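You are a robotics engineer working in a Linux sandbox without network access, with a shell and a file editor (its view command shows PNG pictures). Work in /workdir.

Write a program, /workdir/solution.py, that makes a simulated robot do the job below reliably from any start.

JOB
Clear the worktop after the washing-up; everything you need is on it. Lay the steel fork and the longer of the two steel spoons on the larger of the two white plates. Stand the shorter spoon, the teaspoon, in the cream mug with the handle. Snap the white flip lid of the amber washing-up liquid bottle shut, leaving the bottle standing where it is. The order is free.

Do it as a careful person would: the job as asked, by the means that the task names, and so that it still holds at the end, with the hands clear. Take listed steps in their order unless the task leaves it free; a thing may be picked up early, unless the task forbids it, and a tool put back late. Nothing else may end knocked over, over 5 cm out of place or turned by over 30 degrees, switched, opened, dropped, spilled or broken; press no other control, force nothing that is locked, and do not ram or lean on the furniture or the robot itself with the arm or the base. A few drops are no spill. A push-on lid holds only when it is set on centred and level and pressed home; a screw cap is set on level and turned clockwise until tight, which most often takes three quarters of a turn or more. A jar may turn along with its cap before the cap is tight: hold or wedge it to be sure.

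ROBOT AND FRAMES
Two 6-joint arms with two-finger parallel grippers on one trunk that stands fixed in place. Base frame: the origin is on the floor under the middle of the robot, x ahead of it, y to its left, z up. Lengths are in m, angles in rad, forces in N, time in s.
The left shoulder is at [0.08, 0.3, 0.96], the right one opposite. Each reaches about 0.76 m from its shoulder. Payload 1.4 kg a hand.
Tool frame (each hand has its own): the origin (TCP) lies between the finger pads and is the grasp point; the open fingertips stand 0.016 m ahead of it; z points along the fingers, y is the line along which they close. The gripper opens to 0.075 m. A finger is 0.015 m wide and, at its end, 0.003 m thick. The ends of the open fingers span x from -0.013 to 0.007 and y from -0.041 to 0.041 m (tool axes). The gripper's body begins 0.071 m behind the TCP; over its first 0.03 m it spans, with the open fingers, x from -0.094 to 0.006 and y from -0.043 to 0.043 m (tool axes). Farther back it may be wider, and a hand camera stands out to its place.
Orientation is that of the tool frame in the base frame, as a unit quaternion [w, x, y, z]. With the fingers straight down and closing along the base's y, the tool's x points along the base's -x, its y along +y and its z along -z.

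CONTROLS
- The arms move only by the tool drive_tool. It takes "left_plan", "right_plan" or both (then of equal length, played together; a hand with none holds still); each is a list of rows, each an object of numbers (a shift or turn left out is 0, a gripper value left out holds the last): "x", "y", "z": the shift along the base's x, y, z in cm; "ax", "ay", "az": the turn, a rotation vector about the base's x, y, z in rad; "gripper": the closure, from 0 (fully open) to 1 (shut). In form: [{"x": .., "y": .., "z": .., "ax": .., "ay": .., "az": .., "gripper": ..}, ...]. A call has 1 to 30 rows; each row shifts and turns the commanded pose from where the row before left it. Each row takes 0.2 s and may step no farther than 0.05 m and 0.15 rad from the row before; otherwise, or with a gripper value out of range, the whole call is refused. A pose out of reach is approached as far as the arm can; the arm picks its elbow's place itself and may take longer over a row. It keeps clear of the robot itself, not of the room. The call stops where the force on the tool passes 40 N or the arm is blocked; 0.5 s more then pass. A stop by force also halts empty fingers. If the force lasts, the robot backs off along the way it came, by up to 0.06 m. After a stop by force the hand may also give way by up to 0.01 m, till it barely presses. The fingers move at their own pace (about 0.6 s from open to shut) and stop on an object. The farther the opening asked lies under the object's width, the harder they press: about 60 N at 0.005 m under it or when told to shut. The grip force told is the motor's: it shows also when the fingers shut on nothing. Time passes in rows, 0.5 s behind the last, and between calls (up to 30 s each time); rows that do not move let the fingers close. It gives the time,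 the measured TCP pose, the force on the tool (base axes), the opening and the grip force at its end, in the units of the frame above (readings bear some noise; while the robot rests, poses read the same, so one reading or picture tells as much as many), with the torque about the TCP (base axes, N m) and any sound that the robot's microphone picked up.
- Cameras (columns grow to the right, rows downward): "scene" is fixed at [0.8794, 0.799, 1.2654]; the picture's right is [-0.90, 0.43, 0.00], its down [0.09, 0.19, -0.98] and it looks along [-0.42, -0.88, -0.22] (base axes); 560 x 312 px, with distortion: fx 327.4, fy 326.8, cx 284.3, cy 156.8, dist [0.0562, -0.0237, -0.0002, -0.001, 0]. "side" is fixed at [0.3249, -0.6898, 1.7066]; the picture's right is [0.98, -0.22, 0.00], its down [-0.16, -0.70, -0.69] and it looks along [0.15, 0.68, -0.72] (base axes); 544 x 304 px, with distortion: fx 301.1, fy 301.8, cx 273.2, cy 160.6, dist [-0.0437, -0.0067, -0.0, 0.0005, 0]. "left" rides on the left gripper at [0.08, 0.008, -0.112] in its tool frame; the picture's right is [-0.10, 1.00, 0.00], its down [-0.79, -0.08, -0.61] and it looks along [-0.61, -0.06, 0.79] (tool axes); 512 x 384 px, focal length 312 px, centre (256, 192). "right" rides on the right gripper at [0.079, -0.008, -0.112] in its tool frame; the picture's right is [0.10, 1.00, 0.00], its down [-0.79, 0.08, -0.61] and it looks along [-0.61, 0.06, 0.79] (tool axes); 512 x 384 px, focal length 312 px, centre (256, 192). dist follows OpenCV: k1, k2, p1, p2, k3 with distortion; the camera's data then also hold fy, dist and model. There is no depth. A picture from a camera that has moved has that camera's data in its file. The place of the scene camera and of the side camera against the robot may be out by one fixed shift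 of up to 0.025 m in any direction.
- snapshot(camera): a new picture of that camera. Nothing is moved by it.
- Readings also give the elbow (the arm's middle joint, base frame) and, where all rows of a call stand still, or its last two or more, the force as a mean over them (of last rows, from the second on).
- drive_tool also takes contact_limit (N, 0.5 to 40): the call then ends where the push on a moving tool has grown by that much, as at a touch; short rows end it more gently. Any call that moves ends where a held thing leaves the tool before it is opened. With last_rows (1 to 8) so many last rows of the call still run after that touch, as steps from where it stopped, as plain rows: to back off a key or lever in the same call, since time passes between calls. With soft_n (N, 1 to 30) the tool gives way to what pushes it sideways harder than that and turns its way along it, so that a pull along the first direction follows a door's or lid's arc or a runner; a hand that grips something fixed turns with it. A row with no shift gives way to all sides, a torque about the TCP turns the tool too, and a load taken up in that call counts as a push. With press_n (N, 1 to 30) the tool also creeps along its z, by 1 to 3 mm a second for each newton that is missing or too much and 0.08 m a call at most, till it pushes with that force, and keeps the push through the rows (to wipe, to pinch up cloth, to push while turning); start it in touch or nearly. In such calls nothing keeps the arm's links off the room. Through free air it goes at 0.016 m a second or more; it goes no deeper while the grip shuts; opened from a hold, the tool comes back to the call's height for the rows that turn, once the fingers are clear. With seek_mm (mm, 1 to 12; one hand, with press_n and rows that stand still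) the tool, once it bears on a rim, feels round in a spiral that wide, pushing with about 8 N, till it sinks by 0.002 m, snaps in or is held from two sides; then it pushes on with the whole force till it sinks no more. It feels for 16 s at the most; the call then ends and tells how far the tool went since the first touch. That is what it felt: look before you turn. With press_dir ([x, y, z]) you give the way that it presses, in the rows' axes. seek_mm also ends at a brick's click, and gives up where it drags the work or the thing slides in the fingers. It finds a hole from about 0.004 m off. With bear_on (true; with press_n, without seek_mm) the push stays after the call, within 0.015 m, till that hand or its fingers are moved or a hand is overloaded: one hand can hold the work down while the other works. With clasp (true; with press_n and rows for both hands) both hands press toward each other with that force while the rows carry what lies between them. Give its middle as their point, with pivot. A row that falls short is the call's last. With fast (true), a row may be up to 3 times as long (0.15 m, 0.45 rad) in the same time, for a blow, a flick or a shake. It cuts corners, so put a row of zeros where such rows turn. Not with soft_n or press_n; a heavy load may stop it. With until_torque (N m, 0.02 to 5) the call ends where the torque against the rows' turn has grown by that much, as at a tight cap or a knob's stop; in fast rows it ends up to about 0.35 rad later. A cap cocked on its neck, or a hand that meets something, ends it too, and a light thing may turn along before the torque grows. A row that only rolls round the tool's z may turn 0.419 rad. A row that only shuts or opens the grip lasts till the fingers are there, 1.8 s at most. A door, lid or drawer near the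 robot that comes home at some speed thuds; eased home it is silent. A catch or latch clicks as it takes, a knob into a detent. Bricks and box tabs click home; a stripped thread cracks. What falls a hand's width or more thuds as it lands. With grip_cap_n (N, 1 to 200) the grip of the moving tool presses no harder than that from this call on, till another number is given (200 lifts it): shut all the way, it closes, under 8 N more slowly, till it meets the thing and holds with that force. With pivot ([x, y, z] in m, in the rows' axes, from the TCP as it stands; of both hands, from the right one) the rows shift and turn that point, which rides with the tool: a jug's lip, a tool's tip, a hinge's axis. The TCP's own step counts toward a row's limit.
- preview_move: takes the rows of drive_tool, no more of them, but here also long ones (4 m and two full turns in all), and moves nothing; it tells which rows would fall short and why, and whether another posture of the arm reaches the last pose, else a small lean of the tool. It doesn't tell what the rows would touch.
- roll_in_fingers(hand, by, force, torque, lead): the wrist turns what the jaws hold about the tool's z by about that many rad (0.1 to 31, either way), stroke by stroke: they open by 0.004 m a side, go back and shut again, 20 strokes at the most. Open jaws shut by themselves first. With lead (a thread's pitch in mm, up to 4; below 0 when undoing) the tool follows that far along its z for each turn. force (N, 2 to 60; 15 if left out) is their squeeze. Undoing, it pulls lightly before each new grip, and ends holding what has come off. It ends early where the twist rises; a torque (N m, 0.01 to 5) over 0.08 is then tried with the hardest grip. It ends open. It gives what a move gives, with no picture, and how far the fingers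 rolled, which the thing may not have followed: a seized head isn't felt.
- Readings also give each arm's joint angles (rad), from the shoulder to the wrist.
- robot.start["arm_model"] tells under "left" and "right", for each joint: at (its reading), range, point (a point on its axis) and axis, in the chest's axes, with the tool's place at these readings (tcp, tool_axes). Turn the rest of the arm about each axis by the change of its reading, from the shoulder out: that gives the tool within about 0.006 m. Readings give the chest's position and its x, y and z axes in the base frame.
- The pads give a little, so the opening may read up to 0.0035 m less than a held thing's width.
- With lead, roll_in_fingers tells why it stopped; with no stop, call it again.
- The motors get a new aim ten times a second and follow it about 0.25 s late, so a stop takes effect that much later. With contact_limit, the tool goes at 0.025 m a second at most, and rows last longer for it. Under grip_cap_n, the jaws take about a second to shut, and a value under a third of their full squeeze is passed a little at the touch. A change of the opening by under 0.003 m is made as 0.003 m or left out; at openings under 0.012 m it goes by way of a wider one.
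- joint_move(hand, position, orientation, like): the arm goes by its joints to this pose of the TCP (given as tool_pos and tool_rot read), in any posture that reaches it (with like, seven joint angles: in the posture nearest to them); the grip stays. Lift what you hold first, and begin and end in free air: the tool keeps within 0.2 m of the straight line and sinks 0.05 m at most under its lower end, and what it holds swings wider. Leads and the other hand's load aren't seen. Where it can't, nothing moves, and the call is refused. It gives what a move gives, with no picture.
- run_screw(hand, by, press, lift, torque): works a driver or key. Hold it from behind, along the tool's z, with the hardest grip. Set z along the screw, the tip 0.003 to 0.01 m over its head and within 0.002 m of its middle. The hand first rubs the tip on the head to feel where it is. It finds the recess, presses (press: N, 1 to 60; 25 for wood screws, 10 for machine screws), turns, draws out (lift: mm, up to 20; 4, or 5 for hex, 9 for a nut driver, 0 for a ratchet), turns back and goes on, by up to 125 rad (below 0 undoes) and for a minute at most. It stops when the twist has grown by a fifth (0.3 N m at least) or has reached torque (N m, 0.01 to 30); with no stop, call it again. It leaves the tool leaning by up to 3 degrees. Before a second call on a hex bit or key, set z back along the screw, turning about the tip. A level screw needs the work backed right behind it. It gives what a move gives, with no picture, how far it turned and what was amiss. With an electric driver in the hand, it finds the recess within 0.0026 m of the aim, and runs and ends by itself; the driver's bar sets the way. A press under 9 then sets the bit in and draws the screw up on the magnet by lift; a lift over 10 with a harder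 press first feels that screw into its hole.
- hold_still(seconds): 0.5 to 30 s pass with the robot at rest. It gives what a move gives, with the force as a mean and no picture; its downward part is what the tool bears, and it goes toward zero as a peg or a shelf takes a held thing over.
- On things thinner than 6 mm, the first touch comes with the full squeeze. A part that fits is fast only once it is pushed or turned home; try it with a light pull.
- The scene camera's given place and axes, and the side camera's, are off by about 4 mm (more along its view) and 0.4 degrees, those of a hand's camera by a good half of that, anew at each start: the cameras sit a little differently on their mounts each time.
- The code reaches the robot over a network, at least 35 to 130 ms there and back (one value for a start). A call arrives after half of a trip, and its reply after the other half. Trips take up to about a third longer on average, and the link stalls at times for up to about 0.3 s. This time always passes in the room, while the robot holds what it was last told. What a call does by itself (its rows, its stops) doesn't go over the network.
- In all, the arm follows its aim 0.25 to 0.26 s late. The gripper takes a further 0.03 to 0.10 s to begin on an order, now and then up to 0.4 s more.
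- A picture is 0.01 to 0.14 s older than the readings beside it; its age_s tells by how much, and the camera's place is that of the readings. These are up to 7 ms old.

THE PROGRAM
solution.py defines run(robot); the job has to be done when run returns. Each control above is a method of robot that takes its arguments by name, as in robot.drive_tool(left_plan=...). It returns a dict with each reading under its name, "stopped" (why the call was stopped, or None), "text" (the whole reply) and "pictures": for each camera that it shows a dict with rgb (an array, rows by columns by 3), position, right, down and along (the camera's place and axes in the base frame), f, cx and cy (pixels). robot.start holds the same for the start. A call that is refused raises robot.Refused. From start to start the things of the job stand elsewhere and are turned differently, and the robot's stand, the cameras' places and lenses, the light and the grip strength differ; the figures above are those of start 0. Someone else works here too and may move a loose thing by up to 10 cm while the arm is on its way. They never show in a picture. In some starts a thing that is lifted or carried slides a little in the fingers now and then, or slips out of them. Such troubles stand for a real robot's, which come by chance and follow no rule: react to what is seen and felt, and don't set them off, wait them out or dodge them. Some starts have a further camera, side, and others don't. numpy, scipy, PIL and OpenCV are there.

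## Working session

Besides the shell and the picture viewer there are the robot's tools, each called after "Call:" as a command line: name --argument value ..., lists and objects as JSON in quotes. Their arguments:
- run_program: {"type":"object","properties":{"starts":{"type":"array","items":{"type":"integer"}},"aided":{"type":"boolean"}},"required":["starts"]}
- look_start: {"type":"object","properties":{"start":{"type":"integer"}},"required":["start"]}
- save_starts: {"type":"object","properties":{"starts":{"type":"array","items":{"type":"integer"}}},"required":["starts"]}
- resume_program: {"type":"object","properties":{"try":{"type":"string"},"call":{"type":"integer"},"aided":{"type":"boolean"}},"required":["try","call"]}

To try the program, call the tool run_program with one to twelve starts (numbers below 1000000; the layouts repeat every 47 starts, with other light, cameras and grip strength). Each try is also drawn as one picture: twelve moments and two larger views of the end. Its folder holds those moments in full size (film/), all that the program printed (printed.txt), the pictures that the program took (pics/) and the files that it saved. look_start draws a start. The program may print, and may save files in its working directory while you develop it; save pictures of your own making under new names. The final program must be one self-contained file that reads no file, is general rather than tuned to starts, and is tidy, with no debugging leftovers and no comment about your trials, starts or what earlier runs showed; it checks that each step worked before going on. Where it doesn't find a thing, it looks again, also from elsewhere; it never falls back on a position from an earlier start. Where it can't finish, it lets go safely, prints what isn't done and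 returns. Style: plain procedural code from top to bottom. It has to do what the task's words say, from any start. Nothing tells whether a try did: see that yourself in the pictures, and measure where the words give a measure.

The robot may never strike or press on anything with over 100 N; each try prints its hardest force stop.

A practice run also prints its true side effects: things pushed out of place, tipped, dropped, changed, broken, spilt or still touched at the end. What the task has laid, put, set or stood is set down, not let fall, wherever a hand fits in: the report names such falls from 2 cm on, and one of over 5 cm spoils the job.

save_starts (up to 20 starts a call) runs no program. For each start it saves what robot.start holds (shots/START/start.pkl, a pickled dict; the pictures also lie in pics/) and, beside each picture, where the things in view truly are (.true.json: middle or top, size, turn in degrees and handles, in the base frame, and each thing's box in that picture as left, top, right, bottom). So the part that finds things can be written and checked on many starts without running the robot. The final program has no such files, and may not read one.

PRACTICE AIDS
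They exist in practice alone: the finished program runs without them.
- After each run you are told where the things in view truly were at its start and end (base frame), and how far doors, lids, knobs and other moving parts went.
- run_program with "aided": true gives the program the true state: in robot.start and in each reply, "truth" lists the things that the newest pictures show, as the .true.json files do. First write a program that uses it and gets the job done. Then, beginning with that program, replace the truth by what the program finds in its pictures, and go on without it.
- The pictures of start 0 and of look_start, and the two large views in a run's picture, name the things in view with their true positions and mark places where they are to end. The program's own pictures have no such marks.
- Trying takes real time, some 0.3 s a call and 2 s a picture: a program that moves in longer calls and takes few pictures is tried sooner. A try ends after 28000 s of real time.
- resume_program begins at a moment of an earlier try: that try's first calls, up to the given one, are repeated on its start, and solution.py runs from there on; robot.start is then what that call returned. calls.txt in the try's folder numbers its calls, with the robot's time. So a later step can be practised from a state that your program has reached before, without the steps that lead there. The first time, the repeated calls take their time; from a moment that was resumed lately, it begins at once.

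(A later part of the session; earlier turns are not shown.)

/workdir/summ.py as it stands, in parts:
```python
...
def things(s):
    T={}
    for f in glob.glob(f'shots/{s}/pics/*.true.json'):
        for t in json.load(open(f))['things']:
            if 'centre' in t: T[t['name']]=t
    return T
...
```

```bash
cd /workdir; ls; wc -l src/*.py; cat src/p1_arm.py
```

```text
ba0.py
ba1.py
ba2.py
ba3.py
exp1.py
exp2.py
fm.py
kin.py
off.py
ov.py
ov2.py
ov3.py
pics
runs
sheet.py
shots
solution.py
src
start0
summ.py
t1.py
t2.py
t3.py
t4.py
t5.py
v
   16 src/dev.py
  254 src/p1_arm.py
  171 src/p2_views.py
  143 src/p3_cutlery.py
   27 src/x_survey.py
  611 total
"""Clear the worktop: fork and spoon onto the dinner plate, teaspoon into the mug, flip lid shut.

The arms' readings are some degrees off, so every hand-camera picture is tied to the earlier ones
by the speckle of the worktop, and all poses are corrected by what those ties tell.
"""
import cv2
import numpy as np
from scipy import ndimage
from scipy.optimize import least_squares
from scipy.spatial.transform import Rotation

HANDS = ("left", "right")
SIDE = {"left": 1.0, "right": -1.0}
JOINTS = [0, 1, 3, 4, 5, 6]
REST_POSTURE = np.array([0.0, 0.14, 2.065, 0.935, 1.57, 0.0])
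JOINT_OFFSETS = np.radians([0.4, 0.3, 0.4, 3.0, 2.0, 2.2])
UP = np.array([0.0, 0.0, 1.0])
TOP = 0.9
FULL_WIDTH = 0.075
FINGERTIP = np.array([0.0, 0.0, 0.016])


# ---------------------------------------------------------------- geometry

def turn(vector):
    """Rotation matrices from rotation vectors."""
    vector = np.asarray(vector, float)
    return Rotation.from_rotvec(vector.reshape(-1, 3)).as_matrix().reshape(vector.shape + (3,))


def turn_vector(matrix):
    return Rotation.from_matrix(matrix).as_rotvec()


def apply(matrix, vector):
    return np.einsum("...ij,...j->...i", matrix, vector)


def norm(vector):
    return np.linalg.norm(vector, axis=-1)


def level(angle):
    """Level unit vectors with the given headings."""
    return np.stack([np.cos(angle), np.sin(angle), np.zeros_like(angle)], -1)


def heading(vector):
    return np.arctan2(vector[..., 1], vector[..., 0])


def wrap(angle):
    return (angle + np.pi) % (2 * np.pi) - np.pi


def cross_matrix(vector):
    return np.cross(np.eye(3), vector[..., None, :])


def combinations(*choices):
    return [grid.ravel() for grid in np.meshgrid(*choices, indexing="ij")]


def tool_axes(ahead, tilt, bank=0.0):
    """Tool orientation with the camera behind, the fingers tilted ahead and banked to the left."""
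    ahead, tilt, bank = np.broadcast_arrays(ahead, tilt, bank)
    return (turn(ahead[..., None] * UP) @ turn(bank[..., None] * [1.0, 0, 0])
            @ turn(tilt[..., None] * [0, -1.0, 0]) @ np.diag([-1.0, 1.0, -1.0]))


# ---------------------------------------------------------------- the arms

def read_pose(readings, hand):
    w, x, y, z = readings[hand + "_tool_rot"]
    return np.array(readings[hand + "_tool_pos"]), Rotation.from_quat([x, y, z, w]).as_matrix()


def picture_axes(picture):
    axes = np.column_stack([picture["right"], picture["down"], picture["along"]])
    return Rotation.from_matrix(axes).as_matrix()


def forward(arm, joints):
    """Tool place and axes, and a point and the axis of each joint, at the given joint readings."""
    axes, shift, points, pins = np.eye(3), np.zeros(joints.shape[:-1] + (3,)), [], []
    for k, (point, pin) in enumerate(zip(arm["points"], arm["pins"])):
        points.append(axes @ point + shift)
        axes = axes @ turn((joints[..., k, None] - arm["at"][k]) * pin)
        pins.append(axes @ pin)
        shift = points[-1] - axes @ point
    return axes @ arm["tcp"] + shift, axes @ arm["axes"], np.stack(points, -2), np.stack(pins, -2)


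def link_angles(arm, place, axes):
    """Closed-form angles between the links for a tool pose."""
    upper, fore, short = arm["lengths"]
    wrist = place + axes @ arm["wrist"]
    swing = heading(wrist - arm["points"][0])
    out, fingers = level(swing), axes[..., 2]
    pitch = np.arctan2(-fingers[..., 2], (fingers * out).sum(-1))
    yaw = np.arcsin(np.clip((fingers * level(swing + np.pi / 2)).sum(-1), -1, 1))
    normal = np.sin(pitch)[..., None] * out + np.cos(pitch)[..., None] * UP
    roll = np.arctan2((axes[..., 1] * normal).sum(-1), -(axes[..., 0] * normal).sum(-1))
    reach = ((wrist - arm["points"][0]) * out).sum(-1) - arm["offset"] - short * np.cos(pitch)
    rise = wrist[..., 2] - arm["points"][1, 2] + short * np.sin(pitch)
    bend = np.arccos(np.clip((reach**2 + rise**2 - upper**2 - fore**2) / (2 * upper * fore), -1, 1))
    lift = np.arctan2(-rise, reach) - np.arctan2(fore * np.sin(bend), upper + fore * np.cos(bend))
    return np.stack([swing, lift, bend, pitch - lift - bend, yaw, roll], -1)


def describe_arm(start, hand):
    model, chest = start["arm_model"][hand], np.array(start["chest position"])
    points, pins = np.array(model["point"])[JOINTS] + chest, np.array(model["axis"])[JOINTS]
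    arm = {"at": np.array(model["at"])[JOINTS], "range": np.array(model["range"])[JOINTS],
           "points": points, "pins": pins / norm(pins)[:, None], "tcp": model["tcp"] + chest,
           "axes": Rotation.from_matrix(np.transpose(model["tool_axes"])).as_matrix()}
    wrist = points[5] + pins[5] * ((points[4] - points[5]) @ pins[5])
    arm["wrist"] = (wrist - arm["tcp"]) @ arm["axes"]
    arm["lengths"] = norm(np.array([points[2], points[3], wrist]) - points[1:4])
    arm["offset"] = norm((points[1] - points[0])[:2])
    arm["angles"] = link_angles(arm, arm["tcp"], arm["axes"])
    nudged = link_angles(arm, *forward(arm, arm["at"] + 0.05 * np.eye(6))[:2])
    arm["signs"] = np.sign(np.diag(nudged - arm["angles"]))
    arm["rest_shifts"] = joint_modes(arm, REST_POSTURE)[0][:3]
    place, axes = read_pose(start, hand)
    picture = start["pictures"][hand]
    arm["camera"] = (picture["position"] - place) @ axes
    arm["camera_axes"] = axes.T @ picture_axes(picture)
    return arm


def inverse(arm, place, axes):
    """Joint readings for a read tool pose, and the angle left to the nearest limit."""
    angles = link_angles(arm, place, axes)
    joints = arm["at"] + arm["signs"] * (angles - arm["angles"])
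    slack = np.minimum(joints - arm["range"][:, 0], arm["range"][:, 1] - joints).min(-1)
    return joints, np.minimum(slack, 0.5 * (angles[..., 2] - 0.05))


def joint_modes(arm, joints):
    """Shift and turn of the tool by typical joint offsets and by the joints' sag under weight."""
    place, axes, points, pins = forward(arm, joints)
    moves = np.concatenate([np.cross(pins, place[..., None, :] - points), pins], -1)
    moves = np.swapaxes(moves, -1, -2)
    hand = place + axes @ (0.85 * arm["wrist"])
    lever = np.cross(pins, hand[..., None, :] - points)[..., None, :, 2]
    return np.concatenate([moves * JOINT_OFFSETS, 0.03 * moves * lever], -1), axes


def error_modes(arm, joints):
    """Shift and turn of the tool by one standard deviation of each fault that an arm may have.
    The arm is set up so that its joints' faults leave the tool's place right in the rest posture."""
    moves, axes = joint_modes(arm, joints)
    moves[..., :3, :] -= arm["rest_shifts"]
    none = np.zeros_like(axes)
    return np.concatenate([moves, np.concatenate([0.002 * axes, none], -2),
                           np.concatenate([none, 0.005 * axes], -2),
                           np.concatenate([none + 0.0015 * np.eye(3), none], -2)], -1)


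def local_error(joints, others):
    """Covariance of the part of the error that only similar postures share."""
    likeness = np.exp(-0.5 * (norm(joints[..., None, :] - others) / 0.6) ** 2)
    return likeness[..., None] * np.repeat([0.0008, 0.003], 3) ** 2


def pose_error(job, hand, joints):
    """Expected shift and turn from the read tool pose to the true one."""
    arm = job["arms"][hand]
    if "faults" not in arm:
        return np.zeros_like(joints)
    local = (local_error(joints, arm["postures"]) * arm["weights"]).sum(-2)
    return error_modes(arm, joints) @ arm["faults"] + local


def true_pose(job, hand, joints):
    place, axes = forward(job["arms"][hand], joints)[:2]
    error = pose_error(job, hand, joints)
    return place + error[..., :3], turn(error[..., 3:]) @ axes


def joints_for(job, hand, place, axes):
    """Joint readings that bring the tool truly to a pose, and their slack."""
    arm = job["arms"][hand]
    joints, slack = inverse(arm, place, axes)
    for _ in range(2):
        error = pose_error(job, hand, joints)
        joints, slack = inverse(arm, place - error[..., :3], turn(-error[..., 3:]) @ axes)
    return joints, slack


def joints_now(job, hand):
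    return inverse(job["arms"][hand], *read_pose(job["now"], hand))[0]


def pose_now(job, hand):
    return true_pose(job, hand, joints_now(job, hand))


def drive(job, hand, rows, **limits):
    """Play rows for one hand; tell whether they ran to their end."""
    for first in range(0, len(rows), 30):
        job["now"] = job["robot"].drive_tool(**{hand + "_plan": rows[first:first + 30]}, **limits)
        if job["now"]["stopped"]:
            return False
    return True


def follow(job, hand, path, step=0.03, **limits):
    """Drive along a dense path of joint readings, in even rows of at most the given step."""
    arm = job["arms"][hand]
    places, axes = forward(arm, path)[:2]
    turns = norm(turn_vector(axes[1:] @ np.swapaxes(axes[:-1], 1, 2)))
    effort = np.r_[0, np.cumsum(np.maximum(norm(np.diff(places, axis=0)), turns / 4) + 1e-9)]
    marks = np.linspace(0, effort[-1], int(effort[-1] / step) + 2)
    places, axes = forward(arm, np.column_stack([np.interp(marks, effort, j) for j in path.T]))[:2]
    steps = np.hstack([100 * np.diff(places, axis=0),
                       turn_vector(axes[1:] @ np.swapaxes(axes[:-1], 1, 2))])
    rows = [dict(zip(("x", "y", "z", "ax", "ay", "az"), row)) for row in steps.tolist()]
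    return drive(job, hand, rows, **limits)


def line(job, hand, joints, place, axes):
    """Path of joint readings along the straight way from a posture to a true pose."""
    here, facing = true_pose(job, hand, joints)
    share = np.linspace(0, 1, 21)[1:, None]
    path, slack = joints_for(job, hand, here + share * (place - here),
                             turn(share * turn_vector(axes @ facing.T)) @ facing)
    return np.vstack([joints, path]), slack.min()


def move_straight(job, hand, place, axes, step=0.02, **limits):
    return follow(job, hand, line(job, hand, joints_now(job, hand), place, axes)[0], step, **limits)


def shift(job, hand, offset, step=0.01, **limits):
    """Shift the commanded pose without turning it."""
    count = int(norm(offset) / step) + 1
    return drive(job, hand, [dict(zip("xyz", (100 * offset / count).tolist()))] * count, **limits)


def settle(job, hand, place, within=0.0015):
    """Make up for what the soft joints have left of the way to a true place."""
    for _ in range(3):
        rest = place - pose_now(job, hand)[0]
        if norm(rest) < within or norm(rest) > 0.03:
            break
        shift(job, hand, rest)


def set_width(job, hand, width, **limits):
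    drive(job, hand, [{"gripper": 1 - width / FULL_WIDTH}, {}], **limits)
    return job["now"][hand + "_width"]
```

```bash
cd /workdir; cat src/p2_views.py; cat src/p3_cutlery.py
```

```text
# ---------------------------------------------------------------- pictures and their true poses

MAP_CORNER = np.array([0.26, -0.8])
MAP_SIZE = (0.6, 1.6)
PATCH = 20
FINGER_CORNERS = np.array([[0.007, -0.001, 0.018], [0.007, 0.004, 0.018], [-0.013, 0.0, 0.018],
                           [0.01, 0.022, -0.045], [0.01, 0.024, -0.07], [0.01, -0.001, -0.07],
                           [-0.09, -0.001, -0.04]])


def project(view, points):
    seen = (points - view["place"].astype(points.dtype)) @ view["axes"].astype(points.dtype)
    return view["centre"] + view["f"] * seen[..., :2] / np.maximum(seen[..., 2:], 1e-3)


def rays(view, pixels):
    flat = (np.asarray(pixels, float) - view["centre"]) / view["f"]
    return np.concatenate([flat, np.ones_like(flat[..., :1])], -1) @ view["axes"].T


def onto_level(view, pixels, height):
    ways = rays(view, pixels)
    return view["place"] + ways * (height - view["place"][2]) / ways[..., 2:]


def sample(image, pixels):
    """Bilinear values of an image at any array of pixels, zero outside it."""
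    flat = np.asarray(pixels, np.float32).reshape(-1, 2)
    padded = np.concatenate([flat, np.zeros((-len(flat) % 1024, 2), np.float32)])
    values = cv2.remap(image, padded.reshape(-1, 1024, 2), None, cv2.INTER_LINEAR)
    return values.reshape(len(padded), -1)[:len(flat)].reshape(pixels.shape[:-1] + image.shape[2:])


def map_points(height, cell):
    """A level grid of points over the worktop."""
    cells = np.indices([round(size / cell) for size in MAP_SIZE]).transpose(1, 2, 0)
    flat = MAP_CORNER + cell * cells
    return np.dstack([flat, np.full(flat.shape[:2], height)]).astype(np.float32)


def free_of_fingers(arm, view, width):
    """Mask of the pixels that the hand's own fingers leave free."""
    mask = np.full(view["rgb"].shape[:2], 255, np.uint8)
    mounted = dict(view, place=arm["camera"], axes=arm["camera_axes"])
    for side in (-1, 1):
        corners = project(mounted, (FINGER_CORNERS + [0, width / 2, 0]) * [1, side, 1])
        cv2.fillConvexPoly(mask, cv2.convexHull(corners.astype(np.int32)), 0)
    mask[290:] = 0
    return cv2.erode(mask, np.ones((11, 11), np.uint8))


def speckle(view):
    """The worktop's fine texture as seen from above, in millimetre cells; zero where unseen."""
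    points = map_points(TOP, 0.001)
    pixels = project(view, points)
    shade = sample(view["shade"], pixels)
    coarseness = ((points - view["place"]) ** 2).sum(-1) / (view["place"][2] - TOP) / view["f"]
    bare = (sample(view["free"], pixels) == 255) & (coarseness < 0.003)
    if bare.any():
        bare &= cv2.GaussianBlur(shade, (0, 0), 2) < np.percentile(shade[bare], 20) + 0.55
    bare = cv2.erode(bare.astype(np.uint8), np.ones((15, 15), np.uint8))
    grain = cv2.GaussianBlur(shade, (0, 0), 0.8) - cv2.GaussianBlur(shade, (0, 0), 3)
    view["speckle"] = (np.clip(800 * grain, -120, 120) * bare).astype(np.int8)
    view["patches"] = cv2.blur(255 * bare, (2 * PATCH, 2 * PATCH))[::25, ::25] > 180


def match_speckle(new, old, reach):
    """Pixels of two views that show the same spots of the worktop."""
    cells, wide = [], PATCH + reach
    for i, j in 25 * np.argwhere(new["patches"] & old["patches"]):
        area = old["speckle"][max(i - wide, 0):i + wide + 1, max(j - wide, 0):j + wide + 1]
        if area.shape != (2 * wide + 1,) * 2:
            continue
        area = area.astype(np.float32)
        patch = new["speckle"][i - PATCH:i + PATCH + 1, j - PATCH:j + PATCH + 1].astype(np.float32)
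        fit = cv2.matchTemplate(area, patch, cv2.TM_CCORR)
        fit /= np.linalg.norm(patch) * np.linalg.norm(area[reach:-reach, reach:-reach]) + 1
        u, v = np.unravel_index(fit.argmax(), fit.shape)
        if not (0 < u < 2 * reach and 0 < v < 2 * reach):
            continue
        peak, before, after = fit[u, v], fit[[u - 1, u], [v, v - 1]], fit[[u + 1, u], [v, v + 1]]
        fit[max(u - 4, 0):u + 5, max(v - 4, 0):v + 5] = 0
        if peak > max(0.3, 1.5 * fit.max()):
            fine = 0.5 * (before - after) / (before + after - 2 * peak - 1e-9)
            cells.append([[i, j], [i + u - reach + fine[0], j + v - reach + fine[1]]])
    spots = np.insert(MAP_CORNER + 0.001 * np.reshape(cells, (-1, 2, 2)), 2, TOP, axis=2)
    return project(new, spots[:, 0]), project(old["mapped"], spots[:, 1])


def place_camera(job, view):
    arm = job["arms"][view["hand"]]
    axes = turn(view["error"][3:]) @ view["read"][1]
    view["tool"] = view["read"][0] + view["error"][:3]
    view["place"], view["axes"] = view["tool"] + axes @ arm["camera"], axes @ arm["camera_axes"]


def tie_equations(first, second, pixels, others):
    """Misfit of matched pixels, in standard deviations, and its slope by both views' errors."""
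    spots = onto_level(first, pixels, TOP)
    ways, seen = spots - first["place"], (spots - second["place"]) @ second["axes"]
    lens = np.dstack([np.tile(np.eye(2), (len(seen), 1, 1)), -seen[:, :2] / seen[:, 2:]])
    lens = second["f"] / seen[:, 2, None, None] * lens @ second["axes"].T
    along = lens @ (np.eye(3) - (ways / ways[:, 2:])[:, :, None] * UP)
    slope = np.dstack([along, -along @ cross_matrix(spots - first["tool"]),
                       -lens, lens @ cross_matrix(spots - second["tool"])])
    noise = 0.35 * np.hypot(1, norm(ways) / norm(seen))[:, None]
    return (project(second, spots) - others) / noise, slope / noise[:, :, None]


def error_prior(job):
    """Inverse covariance of the errors of all views."""
    views = job["views"]
    modes, joints = (np.array([view[key] for view in views]) for key in ("modes", "joints"))
    same_arm = np.array([[a["hand"] == b["hand"] for b in views] for a in views])
    shared = np.einsum("aik,bjk->abij", modes, modes)
    shared += local_error(joints, joints)[..., None] * np.eye(6)
    cover = (shared * same_arm[..., None, None]).transpose(0, 2, 1, 3).reshape(6 * len(views), -1)
    return np.linalg.inv(cover + np.diag(np.tile(np.repeat([0.0005, 0.002], 3) ** 2, len(views))))


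def adjust(job):
    """Fit the errors of all views to their ties, and each arm's faults to those errors."""
    views, prior = job["views"], error_prior(job)
    errors = np.concatenate([view["error"] for view in views])
    for tolerance in (30, 10, 4, 2):
        normal, pull = prior.copy(), prior @ errors
        for a, b, pixels, others in job["ties"]:
            misfit, slope = tie_equations(views[a], views[b], pixels, others)
            weighted = (slope / (1 + (norm(misfit) / tolerance) ** 2)[:, None, None]).reshape(-1, 12)
            both = np.r_[6 * a:6 * a + 6, 6 * b:6 * b + 6]
            normal[np.ix_(both, both)] += weighted.T @ slope.reshape(-1, 12)
            pull[both] += weighted.T @ misfit.ravel()
        errors = errors - np.linalg.solve(normal, pull)
        for view, error in zip(views, errors.reshape(-1, 6)):
            view["error"] = error
            place_camera(job, view)
    weights = (prior @ errors).reshape(-1, 6)
    for hand, arm in job["arms"].items():
        own = [k for k, view in enumerate(views) if view["hand"] == hand]
        if own:
            arm["postures"], arm["weights"] = np.array([views[k]["joints"] for k in own]), weights[own]
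            arm["faults"] = sum(weights[k] @ views[k]["modes"] for k in own)


def look(job, hand):
    """Take a picture with a hand's camera and work out from where it was truly taken."""
    picture, arm = job["robot"].snapshot(camera=hand)["pictures"][hand], job["arms"][hand]
    axes = picture_axes(picture) @ arm["camera_axes"].T
    read = (picture["position"] - axes @ arm["camera"], axes)
    joints, rgb = inverse(arm, *read)[0], np.ascontiguousarray(picture["rgb"], np.uint8)
    view = {"hand": hand, "rgb": rgb, "read": read, "joints": joints, "f": float(picture["f"]),
            "centre": np.float32([picture["cx"] - 0.5, picture["cy"] - 0.5]),
            "shade": np.log(cv2.cvtColor(rgb, cv2.COLOR_RGB2GRAY).astype(np.float32) + 10),
            "modes": error_modes(arm, joints), "error": pose_error(job, hand, joints)}
    view["free"] = free_of_fingers(arm, view, job["now"][hand + "_width"])
    place_camera(job, view)
    speckle(view)
    views, tied = job["views"], 0
    overlaps = [(view["patches"] & old["patches"]).sum() for old in views]
    for k in np.argsort(overlaps)[::-1][:8]:
        pixels, others = match_speckle(view, views[k], 28)
        if len(pixels) >= 4 and tied < 4:
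            job["ties"].append((len(views), k, pixels, others))
            tied += 1
    views.append(view)
    adjust(job)
    speckle(view)
    view["mapped"] = {key: view[key] for key in ("place", "axes", "centre", "f")}
    return view


# ---------------------------------------------------------------- finding the cutlery and the plate

# Place along the piece, half width and height over the worktop, in millimetres, handle first.
SPOON_PROFILE = np.array([
    [-94.5, 3, 2], [-88, 7.5, 2], [-72, 7.5, 3.5], [-50, 6, 6], [-25, 4.5, 9], [0, 3, 11],
    [22, 2.5, 11], [31, 4, 10], [36, 11, 10], [45, 17, 11], [60, 19.5, 13], [76, 17, 15],
    [88, 11, 17], [94.5, 3, 18]])
FORK_PROFILE = np.array([
    [-97.5, 3, 2], [-92, 6.5, 2], [-75, 6.5, 3.5], [-50, 5, 6], [-25, 4, 9], [0, 3, 11],
    [14, 3, 11], [24, 7, 9], [34, 11.5, 6], [46, 12.5, 3], [58, 12.5, 3], [72, 12, 7],
    [85, 11.5, 14], [97.5, 11, 21]])
PROFILES = {"fork": FORK_PROFILE * 0.001, "spoon": SPOON_PROFILE * 0.001,
            "teaspoon": SPOON_PROFILE * 0.00074}
PLATE_RADIUS, PLATE_RIM, PLATE_WELL = 0.135, 0.024, 0.009


def edge_field(view, blur):
    """Strength times doubled direction of the picture's edges, and whether each pixel is free."""
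    if blur not in view.setdefault("edges", {}):
        rows, columns = np.gradient(cv2.GaussianBlur(view["shade"], (0, 0), 0.7))
        free = np.float32(view["free"] == 255)
        scale = free / (columns**2 + rows**2 + 0.05**2)
        field = np.dstack([(rows**2 - columns**2) * scale, -2 * rows * columns * scale, free])
        view["edges"][blur] = cv2.GaussianBlur(field, (0, 0), blur)
    return view["edges"][blur]


def edge_support(views, strokes, blur):
    """How well the pictures show an edge along each stroke, from -1 to 1; 0 where none sees it."""
    total, weight = 0, 0.05
    for view in views:
        ends = project(view, strokes)
        x, y = np.moveaxis(ends[..., 1, :] - ends[..., 0, :], -1, 0)
        field = sample(edge_field(view, blur), 0.5 * (ends[..., 0, :] + ends[..., 1, :]))
        total += (x * x - y * y) * field[..., 0] + 2 * x * y * field[..., 1]
        weight += (x * x + y * y) * field[..., 2]
    return total / weight


def outline(profile):
    """Short strokes along both sides of a piece of cutlery, those of the handle first."""
    along = np.r_[np.linspace(profile[0, 0], profile[6, 0], 15)[:-1],
                  np.interp(np.linspace(6, 13, 15), np.arange(14), profile[:, 0])]
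    side = np.column_stack([np.interp(along, profile[:, 0], column) for column in profile.T])
    sides = np.stack([side, side * [1, -1, 1]], 1)
    return np.stack([sides[:-1], sides[1:]], 2).reshape(-1, 2, 3)


def laid_at(points, poses):
    """Points of a piece at poses of x, y, heading, lift and slope, in the base frame."""
    x, y, facing, lift, slope = (np.float32(column).reshape(column.shape + (1,) * (points.ndim - 1))
                                 for column in np.moveaxis(poses, -1, 0))
    along, across, height = np.moveaxis(np.float32(points), -1, 0)
    cos, sin = np.cos(facing), np.sin(facing)
    return np.stack([x + along * cos - across * sin, y + along * sin + across * cos,
                     TOP + lift + height + slope * along], -1)


def piece_scores(views, name, poses, blur):
    """How well both the handle and the head of a piece show at each pose."""
    strokes, scores = outline(PROFILES[name]), []
    for some in np.array_split(poses, len(poses) // 2000 + 1):
        parts = edge_support(views, laid_at(strokes, some), blur).reshape(len(some), 2, -1).mean(-1)
        scores.append(0.5 * (parts.min(-1) + parts.mean(-1)))
    return np.concatenate(scores)


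def climb(score, starts, steps, rounds):
    """Improve each of several parameter sets by trying steps in one or two parameters at a time."""
    moves = np.stack(combinations(*[[0, -1, 1] if step else [0] for step in steps]), -1)
    moves = moves[np.abs(moves).sum(-1) <= 2] * steps
    for _ in range(rounds):
        tried = starts[:, None] + moves
        scores = score(tried.reshape(-1, len(steps))).reshape(len(starts), -1)
        starts = tried[np.arange(len(starts)), scores.argmax(-1)]
        if not scores.argmax(-1).any():
            break
    return starts, scores.max(-1)


def handle_spots(views, near, reach, lift):
    """Places and headings, seen from above, where edges run the same way for a stretch."""
    points = map_points(TOP + 0.007 + lift, 0.003)
    total, weight = 0, 1e-3
    for view in views:
        pixels = project(view, points)
        field = sample(edge_field(view, 1.5), pixels)
        edge = field[..., 0] + 1j * field[..., 1]
        ahead = onto_level(view, pixels + level(np.angle(edge) / 2)[..., :2], points[0, 0, 2])
        nearness = norm(points - view["place"]) ** -2
        total += nearness * np.abs(edge) * np.exp(2j * heading(ahead - points))
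        weight += nearness * field[..., 2]
    fused = ndimage.gaussian_filter(total / weight, 1.5) * (norm(points[..., :2] - near[:2]) < reach)
    best = np.argsort(-np.abs(fused), axis=None)[:min(4000, (np.abs(fused) > 0.12).sum() + 1)]
    return points.reshape(-1, 3)[best], np.angle(fused).ravel()[best] / 2


def refine_piece(views, name, poses, raised):
    """The best pose near the given ones, and its score; a raised piece may also slope."""
    for blur, step in ((3.0, 0.003), (1.5, 0.0015), (0.6, 0.0007)):
        steps = step * np.array([1, 1, 14, raised, 14 * raised])
        poses, scores = climb(lambda tried: piece_scores(views, name, tried, blur), poses, steps, 5)
        poses = poses[np.argsort(-scores)[:len(poses) // 2 + 1]]
    return poses[0], scores.max()


def find_piece(views, name, near, reach, lift=0.0):
    """The pose within reach of a place at which a piece's outline fits best, and its score."""
    spots, ways = handle_spots(views, near, reach, lift)
    pick, flip, swing = combinations(np.arange(len(spots)), [0, np.pi], np.radians([-7, 0, 7]))
    facing = ways[pick] + flip + swing
    middles = spots[pick] + 0.45 * PROFILES[name][-1, 0] * level(facing)
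    poses = np.column_stack([middles[:, :2], facing, np.full_like(facing, lift), 0 * facing])
    poses, starts = poses[np.argsort(-piece_scores(views, name, poses, 3.0))], []
    while len(poses) and len(starts) < 60:
        starts.append(poses[0])
        apart = norm(poses[:, :2] - poses[0, :2]) + 0.05 * np.abs(wrap(poses[:, 2] - poses[0, 2]))
        poses = poses[apart > 0.025]
    return refine_piece(views, name, np.array(starts), lift > 0)


def plate_scores(views, middles, band):
    """How much lighter the plate's rim is inside than outside, all round, at each middle."""
    ring, total, weight = level(np.linspace(0, 2 * np.pi, 60, endpoint=False)), 0, 0.1
    rims = np.insert(middles, 2, TOP + PLATE_RIM, axis=1)[:, None]
    for view in views:
        inner, outer = (project(view, np.float32(rims + (PLATE_RADIUS + step) * ring))
                        for step in (-band, band))
        seen = np.minimum(sample(view["free"], inner), sample(view["free"], outer)) == 255
        total += seen * np.clip(sample(view["shade"], inner) - sample(view["shade"], outer), -1, 1)
        weight += seen
    return (total / weight).mean(-1)


def find_plate(views):
    """Middle of the dinner plate, which its size tells from the side plate, or None."""
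    middles = map_points(TOP, 0.01).reshape(-1, 3)[:, :2]
    best = middles[[plate_scores(views, middles, 0.01).argmax()]]
    for band in (0.005, 0.003):
        best, score = climb(lambda tried: plate_scores(views, tried, band), best, [band / 3] * 2, 8)
    return np.r_[best[0], TOP] if score[0] > 0.3 else None
```

```bash
cd /workdir; cat src/x_survey.py; cat src/dev.py; cat off.py; cat t5.py; cat t1.py; cat summ.py; cat sheet.py; ls runs
```

```text
def new_job(robot):
    return {"robot": robot, "now": robot.start, "views": [], "ties": [],
            "arms": {hand: describe_arm(robot.start, hand) for hand in HANDS}}

def station(job, hand, swing, reach, height, tilt, twist=0.0):
    ahead = SIDE[hand] * np.radians(swing)
    place = job["arms"][hand]["points"][0] * [1, 1, 0] + reach * level(ahead) + (TOP + height) * UP
    return place, tool_axes(ahead, np.radians(tilt)) @ turn(-SIDE[hand] * np.radians(twist) * UP)

SURVEY = [(22, .24, .195, 22, 0), (4, .24, .195, 22, 0), (-14, .24, .195, 22, 0), (-34, .27, .195, 22, 0),
          (-34, .29, .225, 33, 25), (-10, .25, .225, 33, 0), (18, .26, .225, 33, -20)]
def run(robot):
    job = new_job(robot)
    for hand in HANDS:
        swing = SIDE[hand] * np.degrees(heading(pose_now(job, hand)[0] - job["arms"][hand]["points"][0]))
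        move_straight(job, hand, *station(job, hand, swing, .2, .13, 10), step=.03)
        follow(job, hand, np.linspace(joints_now(job, hand), inverse(job['arms'][hand], *station(job, hand, 35, .2, .15, 20))[0], 20))
    for hand in HANDS:
        set_width(job, hand, 0)
        for s in SURVEY:
            q,slack=inverse(job['arms'][hand], *station(job, hand, *s))
            assert slack>0,s
            follow(job, hand, np.linspace(joints_now(job, hand), q, 20))
            v=look(job, hand)
        follow(job, hand, np.linspace(joints_now(job, hand), inverse(job['arms'][hand], *station(job, hand, 35, .2, .15, 20))[0], 20))
    print(len(job['ties']), job['now']['time_s'])

import pickle as _pk, time as _tm, traceback as _tb
class _Rec:
    def __init__(s, r): s.r=r; s.start=r.start; s.Refused=r.Refused; s.log=[('start',{},dict(r.start))]; s.truth={}; s._t(r.start)
    def _t(s,o):
        for t in o.get('truth',[]):
            if 'centre' in t: s.truth[t['name']]=t
    def __getattr__(s, n):
        def f(**k):
            o=getattr(s.r,n)(**k); s.log.append((n,k,o)); s._t(o); return o
        return f
_run=run
def run(robot):
    r=_Rec(robot)
    try: _run(r)
    finally: _pk.dump(r.log,open('log.pkl','wb'))
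import pickle,glob,os,sys,cv2,time,numpy as np
from sheet import sheet
from summ import things
np.set_printoptions(suppress=True,linewidth=200,precision=3)
for _f in sorted(glob.glob('/workdir/src/p*.py')): exec(compile(open(_f).read(),_f,'exec'))
def runs(n): return sorted(glob.glob(f'runs/{n:03d}_start*'),key=lambda s:int(s.split('start')[1].split('_')[0]))
def truth(run): return things(int(run.split('start')[1].split('_')[0])%47)
def log(run): return pickle.load(open(run+'/log.pkl','rb'))
class Fake:
    def snapshot(s,camera): return s.o
def replay(run,upto=None,cache=True):
    f=f'{run}/job{upto}.pkl'
    if cache and os.path.exists(f): return pickle.load(open(f,'rb'))
    L=log(run);r=Fake();r.start=L[0][2]
    job={"robot": r, "now": r.start, "views": [], "ties": [], "things":{}, "arms": {h: describe_arm(r.start, h) for h in HANDS}}
    for i,(n,k,o) in enumerate(L):
        if n=='snapshot':
            if k['camera'] in HANDS:
                r.o=o;look(job,k['camera'])['call']=i
                if upto and len(job['views'])>=upto: break
        elif 'left_tool_pos' in o: job['now']={a:b for a,b in o.items() if a!='pictures'}
    job['robot']=None
    for v in job['views']: del v['speckle']
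    if cache: pickle.dump(job,open(f,'wb'))
    return job
from off import *
def tpose(t): return np.array([*t['centre'][:2],np.radians(t['yaw']),0,0])
if __name__=='__main__':
  for run in runs(6):
    job=replay(run);T=truth(run);V=job['views'];o=run[9:];t0=time.time()
    for n,vs in(('fork',V[:7]),('spoon',V[:7]),('teaspoon',V[7:])):
        p,s=find_piece(vs,n,np.array([.5,0]),1);tp=tpose(T[n]);p2,s2=refine_piece(vs,n,tp[None],0)
        o+=f" | {((p-tp)[:2]*1000).round()} {np.degrees(wrap(p[2]-tp[2])):.0f} {s:.2f} ({s2:.2f})"
    print(o,[((find_plate(vs)-T['dinner plate']['centre'])[:2]*1000).round() for vs in(V[:7],V[7:])],round(time.time()-t0))
from off import *
ims=[]
for run in runs(6):
    job=replay(run);T=truth(run)
    print(run,[sum(len(t[2]) for t in job['ties'] if k in t[:2]) for k in range(14)],sum(len(t[2]) for t in job['ties'] if t[0]>=7>t[1]))
    P=map_points(TOP+.008,.002);A=0;W=0
    for v in job['views']:
        u=project(v,P);w=(sample(v['free'],u)==255)/((P-v['place'])**2).sum(-1)**3
        A=A+sample(v['rgb'],u)*w[...,None];W=W+w
    im=np.ascontiguousarray((A/(W[...,None]+1e-9)).astype(np.uint8)[...,::-1])
    for n in('fork','spoon','teaspoon'):
        t=T[n];d=level(np.radians(t['yaw']))[:2]*t['size'][0]/2
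        for s in(-1,1): cv2.circle(im,tuple(((t['centre'][:2]+s*d-MAP_CORNER)/.002).round().astype(int)[::-1]),1,(0,0,255),-1)
    ims.append(im[:270,70:770])
sheet(ims,2,'v/a.png',1,runs(6))
import json,glob,pickle,sys,os
import numpy as np
def things(s):
    T={}
    for f in glob.glob(f'shots/{s}/pics/*.true.json'):
        for t in json.load(open(f))['things']:
            if 'centre' in t: T[t['name']]=t
    return T
if __name__=='__main__':
  for s in sorted(int(x) for x in os.listdir('shots')):
    if s<int(sys.argv[1]): continue
    T=things(s)
    st=pickle.load(open(f'shots/{s}/start.pkl','rb'))
    o=f"{s} {len(st['pictures'])} "
    for n,k in [('dinner plate','P'),('fork','F'),('spoon','S'),('teaspoon','T'),('mug','M'),('spray bottle','Sp'),('flip lid of the washing-up liquid','L')]:
        t=T.get(n)
        if t: o+=f"{k}({t['centre'][0]*100:.0f},{t['centre'][1]*100:.0f},{t.get('yaw',np.degrees(np.arctan2(*t.get('axis',[0,0])[1::-1]))):.0f}) "
    print(o,np.round(st['left_tool_pos'],2),np.round(st['right_tool_pos'],2),T.get('flip lid of the washing-up liquid',{}).get('now'))
import sys,cv2,numpy as np
def sheet(ims,cols,out,scale=1,labels=None):
    ims=[cv2.imread(i) if isinstance(i,str) else i for i in ims]
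    ims=[cv2.resize(i,None,fx=scale,fy=scale,interpolation=cv2.INTER_CUBIC if scale>1 else cv2.INTER_AREA) for i in ims]
    h=max(i.shape[0] for i in ims);w=max(i.shape[1] for i in ims)
    rows=(len(ims)+cols-1)//cols
    S=np.zeros((rows*h,cols*w,3),np.uint8)
    for k,i in enumerate(ims):
        i=i.copy()
        if labels: cv2.putText(i,str(labels[k]),(3,14),0,.5,(0,255,255),1)
        S[k//cols*h:k//cols*h+i.shape[0],k%cols*w:k%cols*w+i.shape[1]]=i
    cv2.imwrite(out,S)
if __name__=='__main__':
    sheet(sys.argv[4:],int(sys.argv[2]),sys.argv[1],float(sys.argv[3]),[s.replace('shots/','').replace('pics/','')[-28:] for s in sys.argv[4:]])
003_start0
004_start0
005_start5
005_start8
006_start0
006_start10
006_start16
006_start19
006_start2
006_start23
006_start25
006_start27
006_start3
006_start31
006_start35
006_start6
```

```bash
cd /workdir; ls runs/004_start0/pics | head -80; python sheet.py v/a.png 2 1.5 runs/004_start0/pics/018_left.png runs/004_start0/pics/028_right.png runs/004_start0/pics/030_right.png start0/pics/000_side.png; python -c "
from summ import *
import json
for k,t in things(0).items(): print(k, {a:b for a,b in t.items() if a not in('name','box')})
"
```

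```text
000_left.json
000_left.png
000_right.json
000_right.png
000_scene.json
000_scene.png
000_side.json
000_side.png
002_left.json
002_left.png
004_right.json
004_right.png
006_left.json
006_left.png
009_left.json
009_left.png
011_left.json
011_left.png
013_left.json
013_left.png
016_left.json
016_left.png
018_left.json
018_left.png
019_scene.json
019_scene.png
020_side.json
020_side.png
023_right.json
023_right.png
026_right.json
026_right.png
028_right.json
028_right.png
030_right.json
030_right.png
033_right.json
033_right.png
034_scene.json
034_scene.png
035_side.json
035_side.png
fork {'centre': [0.525, 0.301, 0.911], 'size': [0.195, 0.025, 0.022], 'yaw': -90.0, 'tilt': 0, 'foot_top_z': [0.9, 0.922], 'handles': [[0.525, 0.328, 0.907]]}
dinner plate {'centre': [0.5, 0.067, 0.912], 'size': [0.27, 0.266, 0.025], 'yaw': -90.0, 'tilt': 0, 'foot_top_z': [0.9, 0.925]}
spoon {'centre': [0.49, 0.33, 0.909], 'size': [0.189, 0.039, 0.018], 'yaw': -90.0, 'tilt': 0, 'foot_top_z': [0.9, 0.918], 'handles': [[0.49, 0.356, 0.908]]}
teaspoon {'centre': [0.449, -0.167, 0.907], 'size': [0.14, 0.029, 0.014], 'yaw': -21.0, 'tilt': 0, 'foot_top_z': [0.9, 0.914], 'handles': [[0.431, -0.16, 0.907]]}
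flip lid of the washing-up liquid {'centre': [0.694, 0.012, 1.113], 'handles': [[0.698, 0.007, 1.13]], 'moves': 'turns', 'axis': [-0.77, -0.63, 0.0], 'pivot': [0.693, 0.013, 1.096], 'now': 70.0, 'shut_open': [0.0, 150.0]}
mug {'centre': [0.5, -0.414, 0.947], 'size': [0.116, 0.078, 0.095], 'yaw': -96.0, 'tilt': 0, 'foot_top_z': [0.9, 0.995], 'handles': [[0.495, -0.467, 0.955]]}
spray bottle {'centre': [0.5, 0.503, 1.035], 'size': [0.111, 0.058, 0.27], 'yaw': -90.0, 'tilt': 0, 'foot_top_z': [0.9, 1.17]}
top drawer unit drawer {'centre': [0.675, 0.29, 0.777], 'handles': [[0.342, 0.29, 0.797]], 'moves': 'slides', 'axis': [-1.0, 0.0, 0.0], 'now': 0.0, 'shut_open': [0.0, 0.665]}
middle cupboard drawer {'centre': [0.675, -0.27, 0.777], 'handles': [[0.342, -0.27, 0.797]], 'moves': 'slides', 'axis': [-1.0, 0.0, 0.0], 'now': 0.0, 'shut_open': [0.0, 0.665]}
spray bottle trigger {'centre': [0.5, 0.539, 1.125], 'handles': [[0.5, 0.546, 1.12]], 'moves': 'turns', 'axis': [-1.0, 0.0, 0.0], 'pivot': [0.5, 0.535, 1.148], 'now': -0.0, 'shut_open': [0.0, 20.0]}
side plate {'centre': [0.71, 0.455, 0.91], 'size': [0.2, 0.197, 0.02], 'yaw': -90.0, 'tilt': 0, 'foot_top_z': [0.9, 0.92]}
sponge {'centre': [0.71, 0.14, 0.916], 'corners': [[0.759, 0.162, 0.903], [0.671, 0.177, 0.903], [0.661, 0.118, 0.917], [0.749, 0.103, 0.929]], 'top_z': 0.932}
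second drawer unit drawer {'centre': [0.675, 0.29, 0.633], 'handles': [[0.342, 0.29, 0.653]], 'moves': 'slides', 'axis': [-1.0, 0.0, 0.0], 'now': 0.0, 'shut_open': [0.0, 0.665]}
```

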